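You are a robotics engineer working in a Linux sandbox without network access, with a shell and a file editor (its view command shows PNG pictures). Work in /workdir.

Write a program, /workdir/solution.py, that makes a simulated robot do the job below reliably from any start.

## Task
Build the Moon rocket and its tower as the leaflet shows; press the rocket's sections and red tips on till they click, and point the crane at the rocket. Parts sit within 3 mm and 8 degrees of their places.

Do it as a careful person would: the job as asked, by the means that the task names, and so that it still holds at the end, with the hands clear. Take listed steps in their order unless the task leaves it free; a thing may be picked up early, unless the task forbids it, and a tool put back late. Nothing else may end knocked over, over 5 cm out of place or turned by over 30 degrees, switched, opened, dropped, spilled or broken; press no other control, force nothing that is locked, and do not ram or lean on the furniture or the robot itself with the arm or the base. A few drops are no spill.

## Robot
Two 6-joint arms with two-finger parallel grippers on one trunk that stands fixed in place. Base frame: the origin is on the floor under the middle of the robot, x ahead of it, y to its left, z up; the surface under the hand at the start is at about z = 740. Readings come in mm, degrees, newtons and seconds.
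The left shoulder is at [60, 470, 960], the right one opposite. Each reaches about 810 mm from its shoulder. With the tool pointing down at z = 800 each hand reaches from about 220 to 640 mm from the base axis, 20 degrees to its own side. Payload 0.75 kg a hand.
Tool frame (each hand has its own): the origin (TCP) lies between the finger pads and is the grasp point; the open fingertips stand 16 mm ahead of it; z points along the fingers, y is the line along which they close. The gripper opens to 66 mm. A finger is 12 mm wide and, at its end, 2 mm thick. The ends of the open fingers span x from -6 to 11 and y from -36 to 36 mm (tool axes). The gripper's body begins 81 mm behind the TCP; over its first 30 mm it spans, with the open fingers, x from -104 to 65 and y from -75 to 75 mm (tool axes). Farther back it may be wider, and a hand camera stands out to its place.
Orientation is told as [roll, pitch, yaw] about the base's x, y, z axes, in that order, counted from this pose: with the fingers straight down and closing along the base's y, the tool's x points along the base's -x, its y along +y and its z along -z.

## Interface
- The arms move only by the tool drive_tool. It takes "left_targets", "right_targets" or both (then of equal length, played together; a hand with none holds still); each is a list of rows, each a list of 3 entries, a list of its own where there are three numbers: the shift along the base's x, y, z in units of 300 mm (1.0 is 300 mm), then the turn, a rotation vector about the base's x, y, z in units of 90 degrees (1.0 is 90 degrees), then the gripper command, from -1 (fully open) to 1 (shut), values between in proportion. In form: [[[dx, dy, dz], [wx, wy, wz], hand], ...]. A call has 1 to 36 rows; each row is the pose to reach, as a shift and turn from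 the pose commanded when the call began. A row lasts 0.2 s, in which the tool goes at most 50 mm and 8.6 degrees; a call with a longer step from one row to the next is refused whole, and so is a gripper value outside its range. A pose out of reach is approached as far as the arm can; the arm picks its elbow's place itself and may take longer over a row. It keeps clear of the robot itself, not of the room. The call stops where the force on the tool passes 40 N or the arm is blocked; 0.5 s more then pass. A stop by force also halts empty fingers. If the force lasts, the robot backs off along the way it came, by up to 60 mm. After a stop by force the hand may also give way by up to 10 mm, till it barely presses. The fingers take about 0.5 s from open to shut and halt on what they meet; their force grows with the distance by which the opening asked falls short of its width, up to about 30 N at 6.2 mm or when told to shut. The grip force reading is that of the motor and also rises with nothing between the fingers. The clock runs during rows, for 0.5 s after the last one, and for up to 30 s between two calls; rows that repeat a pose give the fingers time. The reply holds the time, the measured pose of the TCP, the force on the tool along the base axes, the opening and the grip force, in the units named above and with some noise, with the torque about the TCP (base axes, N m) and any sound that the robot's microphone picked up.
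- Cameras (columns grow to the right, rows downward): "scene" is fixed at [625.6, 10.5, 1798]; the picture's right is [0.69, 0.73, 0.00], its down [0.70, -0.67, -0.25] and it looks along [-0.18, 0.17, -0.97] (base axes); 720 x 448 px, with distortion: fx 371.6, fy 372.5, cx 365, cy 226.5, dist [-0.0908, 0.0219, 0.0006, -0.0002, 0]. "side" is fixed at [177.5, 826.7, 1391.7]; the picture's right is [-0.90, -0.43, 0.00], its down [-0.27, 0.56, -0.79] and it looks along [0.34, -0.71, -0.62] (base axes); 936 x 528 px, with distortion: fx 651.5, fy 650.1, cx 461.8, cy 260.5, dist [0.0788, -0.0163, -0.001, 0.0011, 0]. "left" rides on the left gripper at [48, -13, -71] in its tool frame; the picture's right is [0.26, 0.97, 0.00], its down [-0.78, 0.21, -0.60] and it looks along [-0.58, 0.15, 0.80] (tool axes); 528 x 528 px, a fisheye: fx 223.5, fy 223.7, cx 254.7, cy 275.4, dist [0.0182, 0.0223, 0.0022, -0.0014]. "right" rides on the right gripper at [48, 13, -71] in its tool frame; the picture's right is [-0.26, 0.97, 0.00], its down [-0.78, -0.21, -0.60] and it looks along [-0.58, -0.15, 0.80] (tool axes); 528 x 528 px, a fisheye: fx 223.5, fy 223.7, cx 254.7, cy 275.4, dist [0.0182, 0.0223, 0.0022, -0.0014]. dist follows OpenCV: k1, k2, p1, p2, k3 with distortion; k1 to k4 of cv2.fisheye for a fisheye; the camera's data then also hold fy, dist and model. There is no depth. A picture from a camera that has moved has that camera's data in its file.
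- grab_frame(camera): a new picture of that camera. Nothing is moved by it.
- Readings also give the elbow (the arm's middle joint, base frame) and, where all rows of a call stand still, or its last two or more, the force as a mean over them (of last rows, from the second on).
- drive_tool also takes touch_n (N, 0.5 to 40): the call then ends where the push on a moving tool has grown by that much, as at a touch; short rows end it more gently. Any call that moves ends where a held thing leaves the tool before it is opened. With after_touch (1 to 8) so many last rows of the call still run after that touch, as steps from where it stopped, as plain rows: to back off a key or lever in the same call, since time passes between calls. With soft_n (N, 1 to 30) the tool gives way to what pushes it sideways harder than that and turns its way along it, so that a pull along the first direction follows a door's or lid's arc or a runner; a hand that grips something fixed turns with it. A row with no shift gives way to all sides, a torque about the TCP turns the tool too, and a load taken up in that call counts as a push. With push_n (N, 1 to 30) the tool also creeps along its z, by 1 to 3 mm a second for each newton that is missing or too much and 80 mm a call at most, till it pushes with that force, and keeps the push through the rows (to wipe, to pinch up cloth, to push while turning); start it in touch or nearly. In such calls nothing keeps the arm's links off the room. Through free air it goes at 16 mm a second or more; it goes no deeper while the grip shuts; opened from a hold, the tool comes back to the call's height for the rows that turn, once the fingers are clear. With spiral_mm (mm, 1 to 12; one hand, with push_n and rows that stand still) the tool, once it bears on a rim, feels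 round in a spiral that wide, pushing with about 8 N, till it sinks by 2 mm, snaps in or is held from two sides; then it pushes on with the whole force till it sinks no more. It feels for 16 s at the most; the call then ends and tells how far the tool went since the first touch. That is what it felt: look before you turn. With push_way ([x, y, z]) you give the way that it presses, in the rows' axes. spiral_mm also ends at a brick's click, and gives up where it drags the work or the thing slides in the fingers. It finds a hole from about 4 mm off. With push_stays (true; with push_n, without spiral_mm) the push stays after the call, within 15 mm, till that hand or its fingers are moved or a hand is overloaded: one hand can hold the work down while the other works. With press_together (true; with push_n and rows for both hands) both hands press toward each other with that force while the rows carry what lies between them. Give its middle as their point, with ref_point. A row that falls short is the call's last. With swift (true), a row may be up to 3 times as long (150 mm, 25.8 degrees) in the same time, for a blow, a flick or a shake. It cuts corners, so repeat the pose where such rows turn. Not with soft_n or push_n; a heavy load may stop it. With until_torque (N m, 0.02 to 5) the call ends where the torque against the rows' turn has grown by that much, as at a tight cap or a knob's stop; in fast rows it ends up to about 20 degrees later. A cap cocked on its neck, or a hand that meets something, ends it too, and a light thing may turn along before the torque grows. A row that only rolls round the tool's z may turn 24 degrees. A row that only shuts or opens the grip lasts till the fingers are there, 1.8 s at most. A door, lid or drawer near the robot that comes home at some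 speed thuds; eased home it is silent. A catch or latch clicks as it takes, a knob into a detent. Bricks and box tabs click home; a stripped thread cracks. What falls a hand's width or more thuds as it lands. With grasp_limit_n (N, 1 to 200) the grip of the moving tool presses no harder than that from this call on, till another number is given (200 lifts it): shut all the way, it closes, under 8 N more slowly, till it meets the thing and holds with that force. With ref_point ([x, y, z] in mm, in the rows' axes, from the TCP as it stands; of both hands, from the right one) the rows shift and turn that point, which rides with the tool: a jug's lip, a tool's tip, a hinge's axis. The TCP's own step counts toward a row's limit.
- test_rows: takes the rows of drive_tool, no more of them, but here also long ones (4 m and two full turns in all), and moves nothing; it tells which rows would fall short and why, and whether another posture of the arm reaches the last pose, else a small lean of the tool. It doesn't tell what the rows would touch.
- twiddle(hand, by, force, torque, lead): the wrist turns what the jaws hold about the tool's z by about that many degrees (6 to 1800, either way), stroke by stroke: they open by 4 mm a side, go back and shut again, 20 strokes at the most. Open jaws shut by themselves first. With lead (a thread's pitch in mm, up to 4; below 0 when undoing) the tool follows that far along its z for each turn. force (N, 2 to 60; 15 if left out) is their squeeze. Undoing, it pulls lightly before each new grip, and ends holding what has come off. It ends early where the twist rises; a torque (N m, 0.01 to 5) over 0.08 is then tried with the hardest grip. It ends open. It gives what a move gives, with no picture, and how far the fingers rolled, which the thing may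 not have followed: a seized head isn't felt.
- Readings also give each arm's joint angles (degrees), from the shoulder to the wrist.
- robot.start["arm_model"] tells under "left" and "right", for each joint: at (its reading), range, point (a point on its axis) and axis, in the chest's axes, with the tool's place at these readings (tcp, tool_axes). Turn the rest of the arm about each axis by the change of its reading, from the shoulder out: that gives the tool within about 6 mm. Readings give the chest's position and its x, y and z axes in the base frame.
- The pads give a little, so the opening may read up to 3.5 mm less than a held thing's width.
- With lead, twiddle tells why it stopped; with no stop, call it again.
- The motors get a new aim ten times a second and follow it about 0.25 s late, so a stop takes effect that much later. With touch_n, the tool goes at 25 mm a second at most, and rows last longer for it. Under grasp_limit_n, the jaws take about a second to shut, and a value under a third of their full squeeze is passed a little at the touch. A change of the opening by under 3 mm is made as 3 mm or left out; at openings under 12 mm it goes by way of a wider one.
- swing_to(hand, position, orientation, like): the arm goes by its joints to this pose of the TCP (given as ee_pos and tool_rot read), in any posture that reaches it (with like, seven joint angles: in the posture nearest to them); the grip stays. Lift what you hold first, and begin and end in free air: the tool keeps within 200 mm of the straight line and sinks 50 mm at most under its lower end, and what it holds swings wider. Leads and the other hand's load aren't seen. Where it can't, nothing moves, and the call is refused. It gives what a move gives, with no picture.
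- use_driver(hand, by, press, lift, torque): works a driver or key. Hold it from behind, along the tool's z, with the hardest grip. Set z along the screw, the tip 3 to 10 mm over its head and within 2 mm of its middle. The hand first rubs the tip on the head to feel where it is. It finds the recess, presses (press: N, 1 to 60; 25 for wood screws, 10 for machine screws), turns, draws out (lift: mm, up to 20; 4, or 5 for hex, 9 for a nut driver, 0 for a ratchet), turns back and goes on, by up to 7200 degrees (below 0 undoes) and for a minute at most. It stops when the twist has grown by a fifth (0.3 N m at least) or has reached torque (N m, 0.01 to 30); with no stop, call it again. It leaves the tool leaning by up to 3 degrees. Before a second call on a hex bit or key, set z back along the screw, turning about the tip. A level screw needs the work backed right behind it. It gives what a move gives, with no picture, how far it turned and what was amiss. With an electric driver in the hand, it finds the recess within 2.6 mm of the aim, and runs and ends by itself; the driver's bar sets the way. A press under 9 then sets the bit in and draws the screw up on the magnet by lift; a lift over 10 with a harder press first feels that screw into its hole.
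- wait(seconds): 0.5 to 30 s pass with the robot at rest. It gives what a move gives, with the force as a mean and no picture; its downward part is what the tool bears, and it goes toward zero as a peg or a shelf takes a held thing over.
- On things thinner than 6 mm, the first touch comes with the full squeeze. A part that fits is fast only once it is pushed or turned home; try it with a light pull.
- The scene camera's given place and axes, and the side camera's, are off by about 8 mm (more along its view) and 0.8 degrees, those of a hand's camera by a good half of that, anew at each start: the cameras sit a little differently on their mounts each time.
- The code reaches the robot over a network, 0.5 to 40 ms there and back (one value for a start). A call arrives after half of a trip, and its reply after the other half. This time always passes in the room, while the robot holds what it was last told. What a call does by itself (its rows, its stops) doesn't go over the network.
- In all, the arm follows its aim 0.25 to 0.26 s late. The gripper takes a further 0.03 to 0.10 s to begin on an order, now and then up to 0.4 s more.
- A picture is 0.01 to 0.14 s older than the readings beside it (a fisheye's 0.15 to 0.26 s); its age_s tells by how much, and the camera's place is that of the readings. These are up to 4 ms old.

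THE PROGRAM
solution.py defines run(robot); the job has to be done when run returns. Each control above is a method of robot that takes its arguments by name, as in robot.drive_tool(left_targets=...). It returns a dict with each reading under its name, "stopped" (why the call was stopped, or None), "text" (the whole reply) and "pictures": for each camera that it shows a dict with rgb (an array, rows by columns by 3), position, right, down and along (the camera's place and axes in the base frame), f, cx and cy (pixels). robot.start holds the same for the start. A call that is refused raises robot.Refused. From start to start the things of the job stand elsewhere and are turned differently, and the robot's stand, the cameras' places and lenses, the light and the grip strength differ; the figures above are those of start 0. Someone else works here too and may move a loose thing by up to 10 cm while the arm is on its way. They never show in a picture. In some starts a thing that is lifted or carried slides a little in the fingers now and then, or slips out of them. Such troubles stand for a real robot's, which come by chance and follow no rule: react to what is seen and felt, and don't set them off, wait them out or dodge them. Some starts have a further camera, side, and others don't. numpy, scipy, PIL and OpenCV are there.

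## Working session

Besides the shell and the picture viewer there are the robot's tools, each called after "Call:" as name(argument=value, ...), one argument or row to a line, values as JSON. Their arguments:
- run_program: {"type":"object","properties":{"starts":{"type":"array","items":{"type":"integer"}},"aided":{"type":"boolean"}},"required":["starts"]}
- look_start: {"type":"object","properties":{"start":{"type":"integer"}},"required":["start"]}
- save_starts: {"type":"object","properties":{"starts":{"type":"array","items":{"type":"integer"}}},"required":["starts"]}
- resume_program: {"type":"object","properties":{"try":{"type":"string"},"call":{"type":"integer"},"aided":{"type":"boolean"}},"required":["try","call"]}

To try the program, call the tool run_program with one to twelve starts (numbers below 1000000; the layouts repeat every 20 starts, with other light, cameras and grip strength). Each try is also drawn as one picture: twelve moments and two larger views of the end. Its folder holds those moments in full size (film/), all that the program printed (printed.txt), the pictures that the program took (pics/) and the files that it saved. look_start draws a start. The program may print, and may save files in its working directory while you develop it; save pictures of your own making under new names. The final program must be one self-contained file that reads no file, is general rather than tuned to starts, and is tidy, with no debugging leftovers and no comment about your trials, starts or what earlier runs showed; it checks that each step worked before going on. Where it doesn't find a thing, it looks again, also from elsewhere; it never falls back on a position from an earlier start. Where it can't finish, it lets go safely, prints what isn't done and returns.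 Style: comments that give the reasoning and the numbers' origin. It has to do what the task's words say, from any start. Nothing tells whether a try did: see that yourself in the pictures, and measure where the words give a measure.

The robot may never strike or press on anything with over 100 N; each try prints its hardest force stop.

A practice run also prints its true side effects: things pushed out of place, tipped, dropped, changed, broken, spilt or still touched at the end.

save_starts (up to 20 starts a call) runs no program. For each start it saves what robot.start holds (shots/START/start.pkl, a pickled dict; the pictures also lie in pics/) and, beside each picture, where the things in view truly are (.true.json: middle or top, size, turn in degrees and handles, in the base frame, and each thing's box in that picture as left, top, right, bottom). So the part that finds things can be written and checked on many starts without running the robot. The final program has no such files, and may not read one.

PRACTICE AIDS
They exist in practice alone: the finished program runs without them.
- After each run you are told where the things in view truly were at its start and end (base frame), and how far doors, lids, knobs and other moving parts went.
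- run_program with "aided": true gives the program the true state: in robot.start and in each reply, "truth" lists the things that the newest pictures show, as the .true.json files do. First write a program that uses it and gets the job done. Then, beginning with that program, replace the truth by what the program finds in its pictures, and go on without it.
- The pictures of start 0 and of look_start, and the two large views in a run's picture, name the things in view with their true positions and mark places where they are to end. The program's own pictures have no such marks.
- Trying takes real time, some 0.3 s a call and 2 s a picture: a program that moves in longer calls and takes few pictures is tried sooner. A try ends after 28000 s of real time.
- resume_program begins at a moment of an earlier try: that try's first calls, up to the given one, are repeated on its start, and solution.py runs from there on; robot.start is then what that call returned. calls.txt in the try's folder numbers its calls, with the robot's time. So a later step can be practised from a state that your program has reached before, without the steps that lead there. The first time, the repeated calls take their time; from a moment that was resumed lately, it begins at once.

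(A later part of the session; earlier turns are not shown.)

```bash
cd /workdir && cat src/h_find.py src/j_survey.py
```

```text
# ------------------------------------------------------------------ finding things

HUE_PLANE = np.array([(1, -1, 0) / np.sqrt(2), (1, 1, -2) / np.sqrt(6)]).T  # the two directions across grey


class Evidence:
    """For every other pixel of a picture: how much better each paint explains it than the known things do."""

    def __init__(self, picture, grounds, others, former=()):
        """grounds are what things stand on, and former such grounds as have been moved a little."""
        self.picture, self.eye = picture, picture.T[:3, 3]
        colour = cv2.resize(picture.rgb, None, fx=0.5, fy=0.5, interpolation=cv2.INTER_AREA)
        self.size = colour.shape[:2]
        pixels = lattice((0.5, 0.5), picture.rgb.shape[1::-1], 2)
        self.rays = picture.rays(pixels)
        self.depth, index, _, self.paint = cast(grounds, self.eye, self.rays)
        self.paint[index < 0] = PAINT["wood"]
        # The hand is modelled only roughly, so a wide border round it is left out.
        hand = (cast(picture.fingers, self.eye, self.rays)[1] >= 0).reshape(self.size).astype(np.uint8)
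        self.valid = picture.shows(pixels) & (cv2.dilate(hand, np.ones((9, 9))).ravel() == 0)
        logs = np.log(colour.reshape(-1, 3) + 6)
        spots = self.eye + self.depth[:, None] * self.rays
        near = self.valid & (cast(former, self.eye, self.rays)[1] < 0) & np.all((spots[:, :2] > WORK_AREA[0]) & (spots[:, :2] < WORK_AREA[1]), axis=1)
        self.likelihood = self.judge(logs - self.colour_cast((logs - PAINT_LOG[self.paint])[near]), colour.mean(2).ravel())
        self.explain(others)

    @staticmethod
    def colour_cast(misses):
        """The commonest difference between the ground's colours and the usual ones: the camera's tint and exposure."""
        tint = np.median(misses, 0) if len(misses) else np.zeros(3)
        for _ in range(6):
            weight = np.exp(-(norm((misses - tint) @ HUE_PLANE) / 0.1) ** 2 - ((misses - tint).mean(1) / 0.5) ** 2)
            tint = tint + weight @ (misses - tint) / (weight.sum() + 1)
        return tint

    def judge(self, logs, level):
        """Each paint's log likelihood. Its hue may be bleached, or tinted by the ground; shade darkens it at little cost."""
        hue, ground = logs @ HUE_PLANE, PAINT_LOG[self.paint] @ HUE_PLANE
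        found = []
        for paint, slack in zip(PAINT_LOG, PAINT_SLACK):
            own, tint = 0.2 * np.sqrt(slack) * paint @ HUE_PLANE, 0.12 * slack * ground
            x, y = (hue - paint @ HUE_PLANE - tint * (slack > 1.3)).T
            noise = (0.04 + 2 / (level + 6)) ** 2
            a, b, c = (own[i] * own[j] + tint[:, i] * tint[:, j] + noise * (i == j) for i, j in ((0, 0), (0, 1), (1, 1)))
            brighter = (logs - paint).mean(1)
            found.append(-0.5 * ((c * x * x - 2 * b * x * y + a * y * y) / (a * c - b * b) + np.log(a * c - b * b)
                                 + (brighter / np.where(brighter > 0, 0.25 * slack, 0.6)) ** 2))
        return np.array(found, np.float32)

    def explain(self, bodies):
        """Takes more things as known."""
        depth, index, _, paint = cast(bodies, self.eye, self.rays)
        front = (index >= 0) & (depth < self.depth)
        self.depth[front], self.paint[front] = depth[front], paint[front]
        known = self.likelihood[self.paint, np.arange(len(self.paint))]
        # What neither paint explains says nothing for either of them, hence the floor.
        self.gain = np.clip(np.maximum(self.likelihood, -1) - np.maximum(known, -1), -3, 3) / 3
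        self.valid &= self.paint != PAINT["unknown"]

    def weigh(self, points, paints, normals=None):
        """The gains at points, and the pixels that a square millimetre there covers (none where it is hidden)."""
        sight = self.eye - points
        distance = norm(sight)
        column, row = np.moveaxis(np.clip(self.picture.project(points) / 2, 0, np.array(self.size[::-1]) - 1).astype(int), -1, 0)
        at = row * self.size[1] + column
        facing = 1 if normals is None else np.maximum((sight * normals).sum(-1), 0) / distance
        return self.gain[paints, at], facing * (self.picture.focal / distance) ** 2 * (distance < self.depth[at] + 12) * self.valid[at]


class Finder:
    """Looks for things of one shape: first by their colours at every pose, then by their edges at the best few."""

    def __init__(self, name, shape, headings, period=None):
        self.name, self.shape, self.random = name, shape, np.random.default_rng(0)
        # Lines drawn at random meet a surface evenly, so their entry points are a fair sample of it.
        body, hits = Body(name, shape, shift(z=TABLE_Z + 40 * shape.radius) @ shift(*-shape.middle)), []
        for way in unit(self.random.normal(size=(80, 3))):
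            eye = apply(body.T, shape.middle) + 20 * shape.radius * way
            across = unit(np.cross(way, self.random.normal(size=(30, 3)))) * np.sqrt(self.random.random((30, 1)))
            rays = unit(across / 20 - way)
            depth, index, normal, paint = cast([body], eye, rays)
            hits += list(np.c_[apply(inverse(body.T), eye + depth[:, None] * rays), normal, paint][index >= 0])
        hits = self.random.permutation(hits)[:400]
        self.points, self.normals, self.paints = hits[:, :3], hits[:, 3:6], hits[:, 6].astype(int)
        grid = self.random.uniform(shape.low, shape.high, (4000, 3))
        self.centre = grid[shape.distance(grid) < 0].mean(0)
        self.headings, self.rests = headings, list(self.toppled(period)) if period else []

    def toppled(self, period):
        """The other ways to rest on a floor: those where tipping by 10 degrees either way would lift the centre."""
        corners = np.vstack([solid.corners for solid in self.shape.solids]) - self.centre
        for axis in "yx" if period == 360 else "y":
            angles = np.arange(0, 360, 2)
            heights = np.array([-apply(turn(axis, angle), corners)[:, 2].min() for angle in angles])
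            lowest = np.min([np.roll(heights, k) for k in range(-5, 6)], axis=0)
            for angle, height in zip(angles[heights == lowest], heights[heights == lowest]):
                if 0 < angle < (360 if period == 360 else 181) and (axis, angle) != ("x", 180):
                    yield shift(z=height) @ turn(axis, angle) @ shift(*-self.centre)

    def weigh(self, views, poses, count=None):
        """Gains and weights: view x pose x surface point."""
        axes = np.swapaxes(poses[:, :3, :3], 1, 2)
        points, normals = self.points[:count] @ axes + poses[:, None, :3, 3], self.normals[:count] @ axes
        return np.swapaxes([view.weigh(points, self.paints[:count], normals) for view in views], 0, 1)

    def scores(self, views, poses, count=None):
        return np.concatenate([self.weigh(views, poses[first:first + 2000], count).prod(0).sum(0).mean(1)
                               for first in range(0, len(poses), 2000)])

    def candidates(self, views, spots, rests, headings):
        """Scores and poses for a centre over any of the spots (x, y, floor): a few turns at each of the best places."""
        poses, paints = [], np.flatnonzero(np.bincount(self.paints) > len(self.paints) / 8)
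        for rest in rests:
            weighed = [view.weigh(spots + (0, 0, apply(rest, self.centre)[2]), paints[:, None]) for view in views]
            promise = sum(gain.max(0) * weight for gain, weight in weighed)
            turned = np.array([turn("z", angle) @ rest for angle in headings])
            poses += [shift(*spot) @ turned for spot in spots[np.argsort(-promise)[:800 // len(rests)]]]
        poses = np.concatenate(poses)
        poses, found = poses[np.argsort(-self.scores(views, poses, 50))], []
        for _ in range(3):
            centres = poses[:, :2, :3] @ self.centre + poses[:, :2, 3]
            here = norm(centres - centres[:1]) < 0.8 * self.shape.radius
            rivals, poses = poses[here][:400], poses[~here]
            rivals = rivals[np.argsort(-self.scores(views, rivals))] if len(rivals) else rivals
            for _ in range(4):
                if len(rivals):
                    found.append(self.polish(views, rivals[0]))
                    cos = ((rivals[:, :3, :3] * rivals[0, :3, :3]).sum((1, 2)) - 1) / 2
                    rivals = rivals[cos < np.cos(np.radians(20))]
        return found

    def polish(self, views, T):
        for size in 0.1 * self.shape.radius * np.array([1, 0.5, 0.25]):
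            middle = shift(*apply(T, self.centre))
            steps = self.random.normal(size=(40, 3)) * (size, size, 40 * size / self.shape.radius) * (np.arange(40) > 0)[:, None]
            poses = np.array([middle @ upright(x, y, 0, yaw) @ inverse(middle) @ T for x, y, yaw in steps])
            scores = self.scores(views, poses)
            T = poses[scores.argmax()]
        return scores.max(), T

    def verify(self, views, T, others):
        """Fits a candidate to the four clearest views of it; returns it, and the share of its edges borne out."""
        body, clearness = Body(self.name, self.shape, T), self.weigh(views, T[None])[1].sum((1, 2))
        share, count = Fit([views[k].picture for k in np.argsort(clearness)[-4:]], others + [body], [body],
                           {body: resting_spread(body, 0.05 * self.shape.radius + 1.5)}, None, (9, 4, 3), 300).seen(body)
        return body, share * count / (count + 10)

    def find(self, views, spots, others):
        """The likeliest thing (or None), and the share of its edges borne out."""
        best, top = (0.0, None, 0.0), 1e-9
        # Most things stand, so that is tried first and gets the benefit of the doubt.
        for rests, headings, bonus in (([shift(*-self.centre[:2])], self.headings, 0.08), (self.rests, range(0, 360, ROUND), 0)):
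            found = self.candidates(views, spots, rests, headings) if rests and best[2] < 0.8 else []
            for score, T in sorted(found, key=lambda candidate: -candidate[0]):
                top = max(top, score) if best[1] is None else top
                # The merit counts the colours' evidence and the edges'; a true thing shows 90 % of its edges at most.
                merit = bonus + 0.5 * np.log(max(score / top, 0.01))
                if merit + 0.9 > best[0]:
                    body, share = self.verify(views, T, others)
                    best = max(best, (merit + share, body, share), key=lambda result: result[0])
        return best[1:]


def resting_spread(part, doubt):
    """How a part that rests on something flat may be off: in place and heading, and a little in lean if it lies."""
    middle = part.T @ shift(*part.shape.middle)
    lean = 1.5 * doubt if lean_of(part.T) > 30 else 0
    free = spread_about(shift(*middle[:3, 3]), part.T, doubt, doubt, 0.1 * lean, lean, lean, doubt * min(80 / part.shape.radius, 2.5))
    if part.name == "fin" and not lean:  # its holder lets it lean by some 10 degrees either way
        free = np.c_[free, spread_about(part.T, part.T, 0, 0, 0, 2 * doubt)]
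    return free
# ------------------------------------------------------------------ getting about, and keeping track

class Mishap(Exception):
    """A step didn't work out; it may be tried again."""


class Surveyor(Rig):
    """Knows where everything is: the landmarks, the loose parts and what must not be touched.

    Whatever a picture fails to show at its place goes into lost, to be searched for."""

    # Large parts are looked for first, so that their pixels aren't taken for small ones.
    KIT = "first second tail tower tower booster booster ring third crane tip tip fin fin fin fin capsule escape".split()
    # The share of its edges that a thing must show. True things show 60 % or more, wrong places under 40 %.
    FOUND, MISSED = 0.5, 0.35
    # Heights, headings and tilts of the hand for seeing a spot from several sides.
    VIEWS = (210, 0, 10), (185, -40, 10), (185, 40, 10), (165, 0, -10)

    def __init__(self, robot):
        super().__init__(robot)
        self.outlines = {arm: Outline(arm) for arm in self.arms}
        self.obstacles = [Body("stand", stand_shape(), np.eye(4))]
        self.pad, self.loose, self.lost, self.parked = None, [], [], set()
        self.finders = {name: Finder(name, kind.shape, range(0, kind.period, ROUND), kind.period) for name, kind in KINDS.items()}
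        for name, shape, headings in (("leaflet", leaflet_shape(), range(-45, 46, ROUND)),  # it faces its reader
                                      ("green tray", tray_shape("green"), range(0, 180, ROUND)),
                                      ("blue tray", tray_shape("blue"), range(0, 180, ROUND)),
                                      ("pad", pad_shape(), range(0, 360, ROUND))):
            self.finders[name] = Finder(name, shape, headings)

    # -------------------------------------------------------------- moving

    def travel(self, arm, goal):
        path = route(self.outlines[arm], goal, self.things + self.obstacles)
        if path is None:
            raise Mishap("there is no room on the way")
        self.parked.discard(arm)
        self.follow(arm, path, rest=2)
        if self.reply["stopped"]:
            raise Mishap("the arm was stopped on its way")
        # No friction is as large as this, so the robot must have changed its command by itself.
        if abs(arm.q - path[-1]).max() > np.radians(2.5):
            self.take_command(arm)
            self.move(arm, goal, 8, rest=2)

    def park(self, arm):
        """Takes a hand to the side of the table, out of the other's way and the scene camera's."""
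        if arm not in self.parked:
            self.travel(arm, shift(280, arm.side * 520, 1040) @ TOOL_DOWN)
            self.parked.add(arm)

    def work_with(self, arm):
        for other in self.arms:
            if other is not arm:
                self.park(other)

    def correct(self, arm, goal, tolerance, tries=2):
        """Friction leaves a move off by about a millimetre each way, by chance, so another may do better."""
        for _ in range(tries):
            miss = goal[:3, 3] - arm.T[:3, 3]
            if norm(miss[:2]) < tolerance and abs(miss[2]) < 1.8:
                break
            self.move(arm, goal, 4)

    def view(self, arm, point, height, heading, tilt):
        """Brings a hand's camera to where it has a point of the table in view, ahead of the fingers, if it can."""
        way = point[:2] - arm.chain.shoulder[:2]
        for higher, back, ahead in sorted(itertools.product((0, 50, 110, 180), (0, 50, 100), (0, 20)), key=sum):
            x, y = arm.chain.shoulder[:2] + unit(way) * np.clip(norm(way) - 70 - back, 250, 510 + 3 * ahead - back)
            goal = upright(x, y, TABLE_Z + height + higher, bearing(way) + heading) @ turn("y", -tilt - ahead) @ TOOL_DOWN
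            load = apply(arm.held.local, KINDS[arm.held.name].skin) if arm.held else np.zeros((0, 3))
            others = [body for body in self.things + self.obstacles if body is not arm.held]
            if strain(arm, goal) < 3 and self.outlines[arm].room(arm.angles(goal), OPEN, others, load) > 2.4:
                self.work_with(arm)
                arm.opening = arm.opening if arm.held else OPEN
                self.travel(arm, goal)
                return True
        return False

    def nearest_arm(self, point):
        return min(self.arms, key=lambda arm: (arm.held is None, norm(point[:2] - arm.chain.shoulder[:2])))

    # -------------------------------------------------------------- looking

    def missed(self, fit, body):
        """Whether a picture that shows enough of a body's place doesn't show the body."""
        share, count = fit.seen(body)
        return count > 40 and share < self.MISSED

    def look(self, picture, free=None, reach=(9, 3), guesses=300):
        """Fits the arm, the landmarks and the free things to a picture of a hand."""
        free, covariance = free or {}, self.covariance.copy()
        fixed = [body for body in self.things if body not in [*self.loose, *free] and not any(map(body.rides, self.lost))]
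        for _ in range(2):
            fit = self.fit(picture, fixed + list(free), free, reach, guesses)
            moved = [body for body in self.landmarks if self.missed(fit, body)]
            if not moved:
                self.accept(fit)
                return fit
            # A landmark that was only nudged is caught again by a wider search.
            fit.undo()
            for body in moved:
                self.loosen(body, 8)
            reach, guesses = (max(reach[0], 30), 9, 3), max(guesses, 2000)
        self.covariance = covariance
        self.lost += moved
        return self.look(picture, free)

    def check_on_others(self, picture, but):
        """Refines the loose parts that a picture shows from near by, and notes those that have gone."""
        for part in self.loose:
            if part not in [but, *self.lost] and norm(part.T[:3, 3] - picture.T[:3, 3]) < 260:
                fit = Fit([picture], self.things, [part], {part: resting_spread(part, 1.5)}, None, (8, 3), 100)
                if self.missed(fit, part):
                    self.lost.append(part)
                if fit.seen(part)[0] < 0.7 or fit.seen(part)[1] < 40:
                    fit.undo()

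    def scout(self, arm, point, views=VIEWS, reach=(12, 4), guesses=500):
        """Pictures of a spot from several sides."""
        pictures = []
        for view in views:
            if self.view(arm, point, *view):
                pictures.append(self.shoot(arm))
                self.look(pictures[-1], None, reach, guesses)
                pictures[-1].freeze()
        return pictures

    # -------------------------------------------------------------- finding

    def spots(self, spacing, middle=None, radius=np.inf):
        """Where a thing may rest (x, y, floor): anywhere within reach, or near some point."""
        grid = lattice(*WORK_AREA, spacing)
        grid = grid if middle is None else grid[norm(grid - middle[:2]) < radius]
        return np.c_[grid, floor_under(self.landmarks, grid)[0]]

    def settle_on_floor(self, part):
        """Makes a loose part ride on the tray or pad that it rests on."""
        middle = apply(part.T, part.shape.middle)[None, :2]
        part.attach(next((body for body in self.landmarks if floor_under([body], middle)[0] > TABLE_Z), None))

    def find_landmarks(self):
        """Finds the leaflet, the trays and the pad: in the scene camera's picture, or else from a raised hand."""
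        found = {}
        spots = np.c_[lattice((200, -650), (900, 650), 14), np.zeros(4650)] + (0, 0, TABLE_Z)
        for arm, y in [(None, 0)] * 2 + [(arm, arm.side * y) for y in (250, 0, 100) for arm in self.arms]:
            if arm and not self.view(arm, np.array([450, y]), 300, 0, 10):
                continue
            picture = self.shoot(arm) if arm else Picture(self.robot.grab_frame(camera="scene")["pictures"]["scene"])
            picture.freeze()
            view = Evidence(picture, [], self.obstacles + list(found.values()))
            for name in ("leaflet", "green tray", "blue tray", "pad"):
                if name not in found:
                    body, share = self.finders[name].find([view], spots[spots[:, 0] > 480] if name == "leaflet" else spots,
                                                          self.obstacles + list(found.values()))
                    if share > (0.4 if name == "leaflet" else 0.6):  # the leaflet's print hides many of its edges
                        found[name] = body
                        view.explain([body])
            if len(found) == 4:
                self.obstacles.append(found.pop("leaflet"))
                self.pad = found["pad"]
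                self.add_landmarks(list(found.values()))
                return
        raise Mishap("the leaflet, the trays and the pad weren't all found")

    def find_parts(self, names, pictures, spots):
        """Looks for loose parts in pictures of the hands, and returns the names of those that weren't found."""
        for picture in pictures:
            Fit([picture], self.things, self.landmarks, {picture: spread(1.5, 1.5, 1.5, 0.3, 0.3, 0.3)}, None, (8, 3), 100)
        others = self.obstacles + [body for body in self.things if body not in self.landmarks]
        views, missing = [Evidence(picture, self.landmarks, others) for picture in pictures], []
        for name in names:
            part, share = self.finders[name].find(views, spots, self.things) if views else (None, 0)
            if share < self.FOUND:
                missing.append(name)
                continue
            self.settle_on_floor(part)
            self.things.append(part)
            self.loose.append(part)
            for view in views:
                view.explain([part])
                # Each part that is found also pins the pictures down better for the smaller ones to come.
                Fit([view.picture], self.things, self.things, {view.picture: spread(0.7, 0.7, 0.7, 0.15, 0.15, 0.15)}, None, (3,))
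        return missing

    def search(self, names, near):
        """Looks for parts round a point, then round the landmarks, then all over the table."""
        names = self.find_parts(names, self.scout(self.nearest_arm(near), near), self.spots(4, near, 170))
        wider = [body.T[:2, 3] for body in self.landmarks] + list(lattice((320, -480), (700, 500), 240))
        for point in sorted(wider, key=lambda point: norm(point - near[:2])):
            if names:
                names = self.find_parts(names, self.scout(self.nearest_arm(point), point, self.VIEWS[:3]), self.spots(4, point, 200))
        if names:
            raise Mishap(f"the {names[0]} is nowhere to be seen")

    def survey(self):
        """Finds everything, and calibrates both arms by what their cameras see of the landmarks."""
        for arm in self.arms:
            self.take_command(arm)
        for arm in self.arms:
            self.park(arm)
        self.find_landmarks()
        trays, pictures = [body for body in self.landmarks if body is not self.pad], []
        for arm in self.arms[::-1]:
            # Until the arm is calibrated, its readings and the landmarks may together be 45 px off.
            self.scout(arm, self.pad.T[:3, 3], [(240, 0, 10)], (48, 14, 4), 4000)
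            pictures += self.scout(arm, self.pad.T[:3, 3], [(210, 35, 25), (210, -35, 20)], (24, 9, 3), 2000)
            for tray in trays:
                if self.nearest_arm(tray.T[:3, 3]) is arm:
                    pictures += self.scout(arm, tray.T[:3, 3], self.VIEWS, (24, 9, 3), 2000)
        self.recover()
        spots = self.spots(4)
        missing = self.find_parts(self.KIT, pictures, spots[spots[:, 2] == TABLE_Z + TRAY_FLOOR])
        if missing:
            self.search(missing, trays[0].T[:3, 3])

    def relocate(self, landmark):
        """Finds a tray or the pad that was moved; what stands on it goes along."""
        point, grounds = landmark.T[:3, 3], [body for body in self.landmarks if body is not landmark]
        others = [body for body in self.things + self.obstacles if not body.rides(landmark)]
        pictures = self.scout(self.nearest_arm(point), point, ((260, 0, 10), (230, -40, 10), (230, 40, 10)))
        views = [Evidence(picture, grounds, others, [landmark]) for picture in pictures]
        spots = self.spots(8, point, 140) * (1, 1, 0) + (0, 0, TABLE_Z)
        body, share = self.finders[landmark.name].find(views, spots, others) if views else (None, 0)
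        if share > self.FOUND:
            # A tray looks the same either way round, and a shove doesn't turn it so far.
            landmark.T = upright(*body.T[:3, 3], yaw_of(landmark.T) + wrap(yaw_of(body.T) - yaw_of(landmark.T), 180))
        elif landmark is self.pad:  # without a tray the work can go on, since each part is looked for by itself
            raise Mishap("the pad isn't to be found")
        self.loosen(landmark, 3)

    def recover(self):
        """Searches for whatever is lost. A part can be searched for only with empty hands."""
        for landmark in [body for body in self.lost if body in self.landmarks]:
            self.relocate(landmark)
            self.lost.remove(landmark)
        parts = sorted((body for body in self.lost if body not in self.landmarks), key=lambda part: self.KIT.index(part.name))
        if parts and not any(arm.held for arm in self.arms):
            for part in parts:
                for listed in (self.lost, self.loose, self.things):
                    listed.remove(part)
            self.search([part.name for part in parts], parts[0].T[:3, 3])
```

```bash
cd /workdir && cat src/k_build.py; cat ex/dbg.py
```

```text
# ------------------------------------------------------------------ building

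class Builder(Surveyor):
    TRIES = 8  # mishaps that one group of steps may have before the job is given up
    PUSHES = 5, 10, 16, 21, 26, 30, 34, 37  # N; push fits take up to about 25

    def __init__(self, robot):
        super().__init__(robot)
        self.groups = leaflet_steps()
        self.origin = None  # where the held part was taken from

    def lose(self, part, why):
        if part not in self.lost:
            self.lost.append(part)
        return Mishap(f"the {part.name} {why}")

    # -------------------------------------------------------------- taking a part

    def sight(self, arm, part, doubt):
        """Makes sure that a loose part is still about where it was, and refines its pose."""
        picture, before = self.shoot(arm), part.local
        share, count = self.look(picture, {part: resting_spread(part, doubt)}, (8 + 3 * doubt, 4), 600).seen(part)
        if share < self.FOUND and (count > 25 or doubt > 2):
            part.local = before
            raise self.lose(part, "isn't where it was")
        return picture, share

    def faces_other_way(self, picture, part, share):
        """From afar a fin looks much the same both ways round; this turns it round if that fits a near picture better."""
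        before = part.T
        part.T = before @ turn("z", 180)
        if Fit([picture], self.things, [part], {part: resting_spread(part, 3)}, None, (17, 4), 600).seen(part)[0] > share:
            return True
        part.T = before
        return False

    def holds(self, arm):
        """The pads give by up to 3.5 mm, and empty fingers shut to about nothing."""
        return abs(arm.width + 1.5 - KINDS[arm.held.name].width) < 5 and arm.width > 1.2

    def inspect(self, arm, doubt, base=None):
        """Makes sure that the part is still in the fingers, and finds how it sits there and where its base is."""
        part, picture = arm.held, self.shoot(arm)
        if not self.holds(arm):
            raise Mishap(f"the {part.name} isn't in the fingers")
        before = part.local
        for size, reach, guesses in ((doubt, (9, 3), 300), (7, (30, 9, 3), 3000)):
            # The pads let it slide between them and swivel about their line, but little else.
            free = {part: spread_about(arm.T @ GRIP_POINT, part.T, size, 0.3, size, 0.4, 1.5 * size, 0.4)}
            # A built part stands a little off its place, by the play of all joints below it.
            fit = self.look(picture, {**free, **({base: spread(0.4, 0.4, 0.2)} if base else {})}, reach, guesses)
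            if fit.seen(part)[0] > self.FOUND or fit.seen(part)[1] < 15:
                return fit
            part.local = before
        raise Mishap(f"the {part.name} has shifted in the fingers")

    def take(self, part, leg):
        arm, kind = leg.arm, KINDS[part.name]

        def above(height):
            return leaned(arm, shift(0, 0, height) @ part.T @ leg.hold, part.T[:3, 3] + (0, 0, height))

        part.T = part.T @ leg.spin
        arm.opening = kind.opening
        self.travel(arm, above(leg.rise + 25))
        picture, share = self.sight(arm, part, 3)
        if part.name == "fin" and lean_of(part.T) < 30 and self.faces_other_way(picture, part, share):
            raise Mishap("the fin faces the other way")
        self.check_on_others(picture, part)
        if any(body in self.loose and norm(body.T[:2, 3] - part.T[:2, 3]) < 200 for body in self.lost):
            raise Mishap(f"something near the {part.name} has been moved")
        self.move(arm, above(leg.rise), 8, rest=2)
        self.sight(arm, part, 1)
        self.correct(arm, above(leg.rise), (kind.opening - kind.width) / 5, 4)
        try:
            self.move(arm, above(1), 5, rest=2, free=False, touch_n=14)
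            # Friction may keep the hand up to 6 mm high; a fingertip that lands on the part keeps it 11 or more.
            if arm.T[2, 3] > above(9)[2, 3]:
                raise self.lose(part, "was in the fingers' way")
            self.sight(arm, part, 0.6)
        except Mishap:
            self.move(arm, shift(0, 0, leg.rise) @ arm.T, 5, free=False)
            raise
        self.correct(arm, above(0), 1.5)
        self.grip(arm, 0, kind.force)
        if part.parent in self.landmarks:  # the light tray follows a fin that is pulled aside in its holder
            self.loosen(part.parent, 3 if part.name == "fin" else 0.5)
        self.origin, arm.held = part.T, part
        part.attach(arm)
        # Shutting has centred the part between the fingers and squared it to them.
        miss = gap(inverse(leg.hold @ GRIP_POINT), inverse(GRIP_POINT) @ part.local)
        swivel = GRIP_POINT @ pose(axes=rotation((0, miss[4], 0))) @ inverse(leg.hold @ GRIP_POINT)
        grip = (leg.hold @ GRIP_POINT)[:3, 3]
        part.local = shift(*(apply(part.local, grip) - apply(swivel, grip)) * (1, 0, 1)) @ swivel
        if not self.holds(arm):
            self.release(arm, self.origin, None, leg.rise)
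            raise self.lose(part, "wasn't gripped")
        self.move(arm, leaned(arm, shift(0, 0, 20) @ arm.T, part.T[:3, 3] + (0, 0, 20)), 5, rest=2)
        self.inspect(arm, 1.2)

    # -------------------------------------------------------------- putting it down

    def let_go(self, arm, T, parent):
        """Opens the fingers; the part is then taken to be at T."""
        part, arm.held = arm.held, None
        self.grip(arm, KINDS[part.name].opening)
        part.attach(parent)
        part.T = T

    def release(self, arm, T, parent, rise):
        """Lets go of the part and lifts the fingers clear of it."""
        self.let_go(arm, T, parent)
        self.move(arm, leaned(arm, shift(0, 0, rise) @ arm.T, T[:3, 3] + (0, 0, rise)), 5, rest=2)

    def price(self, arm, place, rise):
        """How awkward it is to bring the held part down to a pose as it now sits in the fingers (inf: impossible)."""
        part, outline = arm.held, self.outlines[arm]
        tools = [shift(0, 0, height) @ place @ inverse(part.local) for height in (3, rise)]
        others = [body for body in self.things + self.obstacles if body is not part]
        room = min(outline.room(arm.angles(tool), KINDS[part.name].opening, others) for tool in tools)
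        return strain(arm, np.array(tools)).max() + 8 * (1 - min(room, 1)) ** 2 if room > outline.LEAST / 2 else np.inf

    def set_down(self, arm, spot, rise):
        part = arm.held

        def above(height):
            return leaned(arm, shift(0, 0, height) @ spot @ inverse(part.local), spot[:3, 3] + (0, 0, height))

        self.travel(arm, above(25))
        with contextlib.suppress(Mishap):  # it is lowered till it bears, however it sits
            self.inspect(arm, 2.5)
        self.move(arm, above(5), 6)
        self.correct(arm, above(5), 2, 1)
        self.move(arm, above(-2), 1.5, free=False)
        self.press(arm, [2, 5, 8], lambda: part.T[2, 3] < spot[2, 3] + 0.5)
        self.release(arm, pose((*part.T[:2, 3], spot[2, 3]), spot[:3, :3]), None, rise)
        self.settle_on_floor(part)
        self.sight(arm, part, 1.5)

    def put_away(self, arm):
        """Frees a hand after a mishap, by setting its part down where that is easiest."""
        part, kind = arm.held, KINDS[arm.held.name]
        if not self.holds(arm):
            floor = floor_under(self.landmarks, part.T[None, :2, 3])[0][0]
            self.release(arm, upright(*part.T[:2, 3], floor), None, 10)
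            self.lose(part, "has slipped out")
            return
        others = [body for body in self.things + self.obstacles if body is not part]
        spots = [rest.T @ spin for rest in resting_places(self.landmarks, others, kind) for spin in kind.spins]
        spots += [self.origin] * (part.name != "fin")  # a fin might miss its narrow holder
        spots.sort(key=lambda spot: strain(arm, spot @ inverse(part.local)) + norm(spot[:3, 3] - part.T[:3, 3]) / 300)
        rise = kind.shape.high[2] + 22 - inverse(part.local)[2, 3]
        spot = next((spot for spot in spots[:300] if self.price(arm, spot, rise) < 6), self.origin)
        self.set_down(arm, spot, max(rise, 35))

    def base_of(self, step):
        return step.base.part if step.base else self.pad

    def mount(self, leg):
        """Brings the held part onto its peg or into its slot, presses it home and lets go."""
        arm, part, step = leg.arm, leg.arm.held, leg.station.step
        base = self.base_of(step)

        def seat(aside=0.0):
            return base.T @ shift(aside) @ step.local @ leg.end_spin

        def above(height, aside=0.0):
            place = shift(0, 0, height) @ seat(aside)
            return leaned(arm, place @ inverse(part.local), place[:3, 3])

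        def height():
            return part.T[2, 3] - seat()[2, 3]

        def entered():
            return height() < step.entry - 3.2  # deeper than the bevels of peg and socket allow for a miss

        def look(doubt):
            fit = self.inspect(arm, doubt, base if step.base else None)
            if self.pad in self.lost:
                raise Mishap("the pad has been moved")
            if step.base and self.missed(fit, base):
                raise Mishap(f"the {step.base.title} isn't in its place")

        self.sounds.clear()
        self.travel(arm, above(step.entry + 25, step.aside))
        look(2.5)
        if self.price(arm, seat(), step.entry + 8) == np.inf:
            raise Mishap(f"the {part.name} sits too far askew in the fingers")
        self.move(arm, above(step.entry + 4, step.aside), 6, rest=2)
        for radii in ((), (1, 1.8), (1.2, 2.2), (0.8, 1.5, 2.8), (1.2, 2, 3.5), (0.8, 1.5, 2.5)):
            look(0.8)
            self.correct(arm, above(step.entry + 3.5), 0.9, 3)
            self.move(arm, above(step.entry - 3), 1.5, free=False)
            if not entered():
                self.press(arm, [4, 8], entered)
            for radius in radii:
                if not entered():
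                    self.stir(arm, above(step.entry - 1), radius, 6)
                    self.press(arm, [8], entered)
            if entered():
                break
            self.move(arm, above(step.entry + 6), 3, rest=2, free=False)
        else:
            raise Mishap(f"the {step.title} didn't find its seat")
        if height() > 8:
            self.move(arm, above(1), 2.5, free=False)
        if step.clicks:
            # A hand that sinks past the seat without a click is sliding down the part.
            self.press(arm, self.PUSHES[1:], lambda: self.clicked() or height() < -2.5)
        else:
            self.press(arm, self.PUSHES[:4], lambda: height() < 0.5)
        self.loosen(self.pad, 0.7)
        tool = above(0)
        self.let_go(arm, seat(), base)
        if step.clicks and not self.clicked():
            self.push_on_shoulder(arm, part, tool)
        self.move(arm, leaned(arm, shift(0, 0, leg.end_rise) @ tool, part.T[:3, 3] + (0, 0, leg.end_rise)), 5, rest=2)
        self.confirm(arm, part, step, self.clicked() or not step.clicks)

    def clicked(self):
        return any("snap" in sound or "click" in sound for sound in self.sounds)

    def push_on_shoulder(self, arm, part, tool):
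        """Presses a part home whose fit is tighter than the pads' friction: with the fingertips, beside its neck."""
        kind = KINDS[part.name]
        height, opening = kind.neck
        finger = apply(inverse(part.T) @ tool, self.outlines[arm].finger + (0, opening / 2, 0))
        lowest = finger[norm(finger[:, :2]) < kind.width / 2 + 2, 2].min(initial=height)

        def poised():
            place = shift(0, 0, height + 3.5 - lowest) @ part.T
            return leaned(arm, place @ inverse(grasp), place[:3, 3])

        grasp = inverse(tool) @ part.T
        self.move(arm, poised(), 5, rest=2)
        self.look(self.shoot(arm), {part: spread(0.5, 0.5, 0.5)})
        self.correct(arm, poised(), 1.2, 3)
        self.grip(arm, opening, 16)
        self.press(arm, self.PUSHES, lambda: self.clicked() or arm.T[2, 3] < poised()[2, 3] - 11)
        self.grip(arm, kind.opening)

    def confirm(self, arm, part, step, home):
        """Looks whether a part that was let go is in its place; if not, it counts as loose again."""
        seat = part.local
        picture = self.shoot(arm)
        share, count = self.look(picture, {part: spread(1, 1, 3, 1, 1)}, (14, 3), 600).seen(part)
        miss = gap(seat, part.local)
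        if count > 25 and share < self.MISSED:
            raise self.lose(part, "isn't in its place")
        if not home or miss[2] > 2.5:
            raise Mishap(f"the {step.title} isn't home")
        part.local, step.part = step.local, part
        self.loose.remove(part)

    # -------------------------------------------------------------- the whole job

    def advance(self, steps):
        """Makes one carry toward any of these steps."""
        self.recover()
        kind, bodies = KINDS[steps[0].name], self.things + self.obstacles
        parts = [part for part in self.loose if part.name == kind.name]
        if not parts:
            self.search([kind.name], self.pad.T[:3, 3])
            return
        # A part that lies has the fewest ways to a place, so it gets the first choice.
        parts = [part for part in parts if lean_of(part.T) > 30] or parts
        goals = [Station(self.base_of(step).T @ step.local, step.entry + 8, step) for step in steps]
        plans = []
        for part in parts:
            rests = resting_places(self.landmarks, [body for body in bodies if body is not part], kind)
            plans.append((*Planner(list(self.outlines.values()), part, goals, rests, bodies).plan(), part))
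        _, leg, part = min(plans, key=lambda plan: plan[0])
        if leg is None:
            raise self.lose(part, "can't be brought to its place by either hand")
        self.work_with(leg.arm)
        self.take(part, leg)
        if leg.station.step:
            self.mount(leg)
        else:
            self.set_down(leg.arm, leg.station.T @ leg.end_spin, leg.end_rise)

    def free_hands(self):
        for arm in self.arms:
            if arm.held:
                self.put_away(arm)

    def build(self):
        for group in self.groups:
            mishaps = 0
            while any(step.part is None for step in group):
                try:
                    self.free_hands()
                    self.advance([step for step in group if step.part is None])
                except (Mishap, self.robot.Refused) as mishap:
                    mishaps += 1
                    if mishaps == self.TRIES:
                        raise
                    print(f"Trying again: {mishap}.")

    def withdraw(self):
        """Sets down what is held and takes both hands clear, as far as that can be done."""
        for action in [self.free_hands] + [functools.partial(self.park, arm) for arm in self.arms]:
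            with contextlib.suppress(Mishap, self.robot.Refused):
                action()


def run(robot):
    builder = Builder(robot)
    try:
        builder.survey()
        builder.build()
    except (Mishap, robot.Refused) as mishap:
        print(f"Giving up: {mishap}.")
    builder.withdraw()
    undone = [step.title for group in builder.groups for step in group if step.part is None]
    print("Not done: " + ", ".join(undone) if undone else "The rocket and its tower are built.")
import pickle,time,traceback
np.set_printoptions(precision=1,suppress=True,linewidth=200)
LOG=[]; DRV=[]; OUT=open('log.txt','w'); CALLS=[0]
class Proxy:
    def __init__(s,robot): s.r=robot; s.start=robot.start; s.Refused=robot.Refused
    def __getattr__(s,n):
        f=getattr(s.r,n)
        def g(**k):
            r=f(**k); CALLS[0]+=1
            x=[l for l in r.get('text','').split('\n') if l and not l.startswith(('left_','right_','time','chest','left joints allow','right joints allow','left joint a','right joint a'))]
            if x and n!='grab_frame': print('%4d         !!'%CALLS[0],x,file=OUT,flush=True)
            return r
        return g
def note(b,*a): print('%4d %5.0f'%(CALLS[0],b.reply['time']),*a,file=OUT,flush=True)
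def dd(d): return np.r_[d[:3],np.degrees(d[3:])]
def hook(cls,name):
    def deco(f):
        orig=getattr(cls,name); setattr(cls,name,lambda self,*a,**k: f(orig,self,*a,**k))
    return deco
def held_err(b,arm):
    leg=getattr(b,'leg',None)
    if not arm.held or not leg: return ''
    st=leg.station.step; G=(b.base_of(st).T@st.local if st else leg.station.T)@leg.end_spin; d=dd(gap(G,arm.held.T))
    return 'part %s'%d if norm(d[:2])<30 else ''
@hook(Rig,'follow')
def _(orig,b,arm,path,rest=1,free=True,**o):
    q0,c0,l0=arm.q,arm.chain.angles(arm.command),arm.bias.copy(); orig(b,arm,path,rest,free,**o)
    DRV.append(dict(call=CALLS[0],hand=arm.hand,q0=q0,c0=c0,path=np.array(path),cmd=arm.chain.angles(arm.command),q=arm.q,slack=arm.slack,lead=l0,free=free,rest=rest,stop=b.reply['stopped'],F=arm.force,J=arm.chain.jacobian(arm.q)))
@hook(Rig,'move')
def _(orig,b,arm,goal,*a,**k):
    orig(b,arm,goal,*a,**k); note(b,'  move',dd(gap(goal,arm.T))[:3],held_err(b,arm),'F',arm.force)
@hook(Rig,'stir')
def _(orig,b,arm,c,r,f):
    orig(b,arm,c,r,f); note(b,'  stir',r,held_err(b,arm),'F',arm.force)
@hook(Rig,'grip')
def _(orig,b,arm,w,*a):
    T=arm.T; orig(b,arm,w,*a); note(b,'  grip',w,'->',arm.width,b.reply[arm.hand+'_grasp_force'],dd(gap(T,arm.T))[:3])
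@hook(Rig,'press')
def _(orig,b,arm,forces,done=lambda:False):
    def d(): note(b,'    pressing',held_err(b,arm),'F',arm.force,'w',arm.width); return done()
    orig(b,arm,forces,d); note(b,'  pressed',forces,held_err(b,arm),'F',arm.force)
@hook(Surveyor,'travel')
def _(orig,b,arm,goal):
    orig(b,arm,goal); note(b,' travel',arm.hand,goal[:3,3].round(),dd(gap(goal,arm.T))[:3],'q',np.degrees(arm.q).round(),'bias',np.degrees(arm.bias))
@hook(Surveyor,'look')
def _(orig,b,pic,free=None,*a,**k):
    arm=pic.parent; T=arm.T; B={x:x.local for x in free or {}}; P=[x.T for x in b.landmarks]
    f=orig(b,pic,free,*a,**k)
    note(b,'  look',*['%s %.2f/%d'%(x.name[0],*f.seen(x))+(' MOVED%s'%dd(gap(p,x.T))[[0,1,5]] if norm(gap(p,x.T))>2 else '') for x,p in zip(b.landmarks,P) if f.seen(x)[1]>10],'arm',dd(gap(T,arm.T))[:3],*['| %s %.2f/%d %s'%(x.name,*f.seen(x),dd(gap(B[x],x.local))) for x in B],held_err(b,arm),'LOST %s'%[x.name for x in b.lost] if b.lost else '')
    LOG.append(dict(call=CALLS[0],pic={k:v for k,v in pic.data.items() if k!='rgb'},T=pic.T,hand=arm.hand,q=arm.q,width=arm.width,tool=arm.T,bodies=[(x.name,x.T,getattr(x.parent,'hand',None)) for x in b.things]))
    return f
@hook(Finder,'find')
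def _(orig,f,views,*a):
    t=time.process_time(); body,share=orig(f,views,*a)
    print('           FIND',f.name,'%.2f'%share,*((body.T[:3,3].round(),'yaw %.0f lean %.0f'%(yaw_of(body.T),lean_of(body.T))) if body else ()),'views',len(views),'cpu %.1f'%(time.process_time()-t),file=OUT,flush=True); return body,share
@hook(Builder,'take')
def _(orig,b,part,leg):
    b.leg=leg; h=leg.hold
    note(b,'TAKE',part.name,part.T[:3,3].round(),'lean %.0f'%lean_of(part.T),leg.arm.hand,'tilt %.0f'%bearing([-h[2,2],h[:3,2]@np.cross(h[:3,1],(0,0,1))]),'grip',(h@GRIP_POINT)[:3,3],'to',leg.station.step.title if leg.station.step else leg.station.T[:3,3].round())
    orig(b,part,leg)
for _n in ('mount','set_down','put_away','search','relocate','confirm','push_on_shoulder'):
    hook(Builder,_n)(lambda orig,b,*a,_n=_n: (note(b,' '+_n.upper()),orig(b,*a))[1])
@hook(Mishap,'__init__')
def _(orig,e,*a): orig(e,*a); print('%4d       MISHAP'%CALLS[0],*a,file=OUT,flush=True)
_run=run
def run(robot):
    t=time.time()
    try: _run(Proxy(robot))
    finally:
        pickle.dump(LOG,open('log.pkl','wb')); pickle.dump(DRV,open('drv.pkl','wb')); print('real %.0f cpu %.0f'%(time.time()-t,time.process_time()),file=OUT,flush=True)
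```

```bash
cd /workdir; cat ex/model.py ex/x0.py ex/x1.py
```

```text
MODEL={'left': {'at': [50.63, 10.06, 0.01, 83.08, 0.06, 88.09, 50.46], 'range': [[-175.0, 175.0], [-104.0, 70.0], [0.0, 0.0], [2.0, 178.0], [-175.0, 175.0], [-105.0, 126.0], [-175.0, 175.0]], 'point': [[60.0, 470.0, -48.0], [60.0, 470.0, 0.0], [60.0, 470.0, 0.0], [130.4, 384.2, 285.0], [257.1, 229.8, 274.0], [320.4, 152.6, 268.6], [318.9, 154.3, 163.8]], 'axis': [[0.0, 0.0, -1.0], [0.7731, 0.6343, 0.0], [0.0, 0.0, 0.0], [0.7731, 0.6343, 0.0], [-0.6334, 0.7719, 0.0548], [0.773, 0.6344, -0.001], [0.0144, -0.016, 0.9998]], 'slides': [False, False, False, False, False, False, False], 'tcp': [317.6, 155.8, 68.9], 'tool_axes': [[-0.9999, 0.0021, 0.0136], [0.0023, 0.9999, 0.0159], [-0.0136, 0.016, -0.9998]]}, 'right': {'at': [53.79, 25.37, 0.0, 63.33, 0.08, 92.68, 53.38], 'range': [[-175.0, 175.0], [-104.0, 70.0], [0.0, 0.0], [2.0, 178.0], [-175.0, 175.0], [-105.0, 126.0], [-175.0, 175.0]], 'point': [[60.0, -470.0, -48.1], [60.0, -470.0, 0.0], [60.0, -470.0, 0.0], [167.7, -322.9, 245.6], [285.8, -161.6, 250.1], [344.9, -80.9, 252.4], [343.3, -82.8, 147.7]], 'axis': [[0.0, 0.0, 1.0], [-0.8068, 0.5908, 0.0], [0.0, 0.0, 0.0], [-0.8068, 0.5908, 0.0], [0.5906, 0.8066, 0.0228], [-0.8069, 0.5907, 0.0014], [-0.0154, -0.0186, -0.9997]], 'slides': [False, False, False, False, False, False, False], 'tcp': [341.9, -84.6, 52.7], 'tool_axes': [[-0.9999, -0.0062, 0.0147], [-0.0065, 0.9998, -0.0185], [-0.0146, -0.0186, -0.9997]]}}
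np.set_printoptions(precision=1,suppress=True)
class Hand:
    def __init__(s,robot,hand,ref=(0,0)):
        s.robot,s.hand=robot,hand; s.ch=Chain(MODEL[hand],np.array([0,0,960.])); s.now=np.zeros(6); s.trim=np.zeros(6)
        s.T0=s.T(robot.start); J=s.ch.jacobian(s.ch.angles(s.T0)); s.C=J@(-J[2]/Arm.STIFFNESS); s.ref=np.array(ref,float); s.e=np.zeros(6); s.log=[]
    def T(s,r): return tool_pose(r[s.hand+'_ee_pos'],r[s.hand+'_tool_rot'])
    def go(s,f,rows=(.33,.67,1,1),gain=.8,grip=1,say=True):
        goal=f*s.C+s.trim; d=goal-s.now; s.now=goal
        r=s.robot.drive_tool(**{s.hand+'_targets':[[list(d[:3]*k/300),list(np.degrees(d[3:])*k/90),grip] for k in rows]})
        s.e=gap(s.T0,s.T(r)); s.trim[:2]-=(s.e[:2]-s.ref)*gain
        s.heard=' '.join(l for l in r['text'].splitlines() if l.startswith('heard'))
        if say or s.heard: print(f,s.e[:3],np.degrees(s.e[3:]),np.array(r[s.hand+'_wrist_force']),r['stopped'] or '',s.heard)
        return s.heard
    def aim(s,x,y): d=np.array([x,y])-s.ref; s.ref+=d; s.trim[:2]+=d
def run(robot):
    h=Hand(robot,'left',(1,0))
    for f in (10,18,24): h.go(f,say=False)
    for x in (3,5,7,7,4,1):
        h.aim(x,1-x); 
        if h.go(24): return
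    for y in (2,4,6,6,3,0):
        h.aim(1+y,y)
        if h.go(24): return
    for k in range(6):
        h.trim[5]+=np.radians(2)
        if h.go(24): return
```

```bash
cd /workdir && ls runs | tail -22 | tr '\n' ' '; for s in 21 22 25; do echo "== $s"; grep -E "TAKE|pressed|heard|CONFIRM" runs/016_start$s/log.txt | awk '/TAKE/{t=$4} /pressed/{p=$0} /heard/{h=h $0} /CONFIRM/{sub(/.*part/,"",p); print t, substr(p,1,48), (h!=""?"H":""); h=""}' | grep -v "^fin"; done
```

```text
012_start2 012_start5 013_start5 014_start5 015_start21 015_start22 015_start25 016_start21 016_start22 016_start23 016_start25 017_start22 018_start22 019_start22 020_start22 021_start22 022_start22 023_start22 024_start22 025_start22 026_start22 027_start22 == 21
tail  [ 0.4  0.5 -0.   0.2  0.1  0. ] F [-0.1  0.   0 
first  [-0.3  0.3  1.4 -0.1  0.2  0.9] F [-1.1 -0.5  2 H
booster  [-2.2  1.2 -0.7  0.1  0.4  0. ] F [ 2.6 -2.8  2 
booster  [-1.7  0.7 -0.4  0.2  0.7  0.2] F [ 1.8 -2.4  0 
tip  [ 1.7 -0.3  0.1  0.5  0.  -0.2] F [-1.3  2.8  1 H
tip  305   577   pressed (5, 10, 16, 21, 26, 30, 34, H
ring  358   663   pressed (5, 10, 16, 21, 26, 30, 34, H
second  [ 0.3 -1.1  1.7  0.2  0.8 -0.7] F [-1.7 -2.   2 H
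third  [ 0.3 -0.1  0.8 -0.2 -0.1  0.7] F [3.  4.2 2.9] H
capsule  471   863   pressed (5, 10, 16, 21, 26, 30, 34, 
capsule  [-5.2  5.1  1.8  1.   1.   0. ] F [-0.2  0.8  0 H
escape  [-1.6 -1.7  1.3 -0.2  0.2  0.1] F [2.5 4.  2.7] H
tower  [-0.5 -0.3  0.2 -0.2 -0.1  0.2] F [-3.3 -3.8  0 
tower  [-0.8 -0.7  1.6 -0.3 -0.3  0.8] F [-3.5 -3.1 -0 
crane  [-3.6  2.7  0.6  0.9  1.4  0.6] F [-0.3  1.3 -0 
== 22
tail  [ 0.2 -0.9  0.3  0.5 -0.2 -0.2] F [0.3 0.  1.4] 
first  [-0.3 -0.9  1.5 -0.4 -0.1  0. ] F [-2.   1.7  2 H
booster  [-1.6  1.1 -0.5  0.1  0.1  0. ] F [-0.6  0.1  2 
booster  [-2.5  2.5 -0.8  0.5  0.5  0.1] F [-2.7  2.8 -1 
tip  [-1.6 -0.7 -0.9  0.1 -0.3 -0.5] F [-0.8 -0.1  0 H
tip  315   564   pressed (5, 10, 16, 21, 26, 30, 34, H
ring  [-1.  -0.1  1.6 -0.5  0.2 -0.4] F [0.  0.2 2.1] H
second  [-4.6 -6.2  2.1 -0.7  0.1  0.4] F [4.6 6.8 2.2] H
third  [-0.7 -0.3  0.4  0.1 -0.4  0.3] F [-0.2  0.6  0 H
capsule  [-0.8 -0.7  0.6 -0.9  0.5 -0.6] F [-3.4 -4.7 -1 H
escape  [-3.8 -3.   1.1  0.1  1.3 -0.6] F [2.4 3.4 1.2] H
tower  [-1.  -0.7  1.1  0.1  0.5 -0.6] F [-0.7 -1.   0 
tower  [-2.2 -2.   1.4 -1.2  0.3  1.2] F [-1.8 -3.2  0 
crane  [-7.2  6.   0.9  1.1  1.2 -0.2] F [ 1.9 -1.6  0 H
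== 25
tail  [-0.1 -0.4  0.4  0.9  0.3  0.2] F [-0.9  1.8  0 
first  [-0.8  0.9  0.6  0.2 -0.   0.5] F [-0.9  1.2  1 H
booster  [-1.3  4.6 -0.2  0.6  0.6 -0.8] F [-1.1 -1.  -1 
booster  [-0.7 -0.9  0.1 -0.4  0.1  0. ] F [-2.2 -2.3  0 
tip  [ 0.5  1.  -2.3  0.2  0.2 -0.4] F [ 2.1 -3.3  2 H
tip  368   719   pressed (5, 10, 16, 21, 26, 30, 34, H
ring  [-0.4  0.6  0.9 -0.1  0.7  0.7] F [1.7 1.  1.7] H
second  [-1.2 -1.7  0.7 -0.1 -0.3  0.6] F [3.8 2.7 3. ] H
third  [-1.  -1.4  0.4 -0.3  0.1 -0.4] F [1.  1.4 1.1] H
capsule  [-1.  -1.4  0.9  0.3  0.4  0.1] F [2.3 3.1 3.7] H
escape  [-1.1 -0.8  1.3  0.6 -0.3 -0.2] F [4.7 5.6 3.1] H
```

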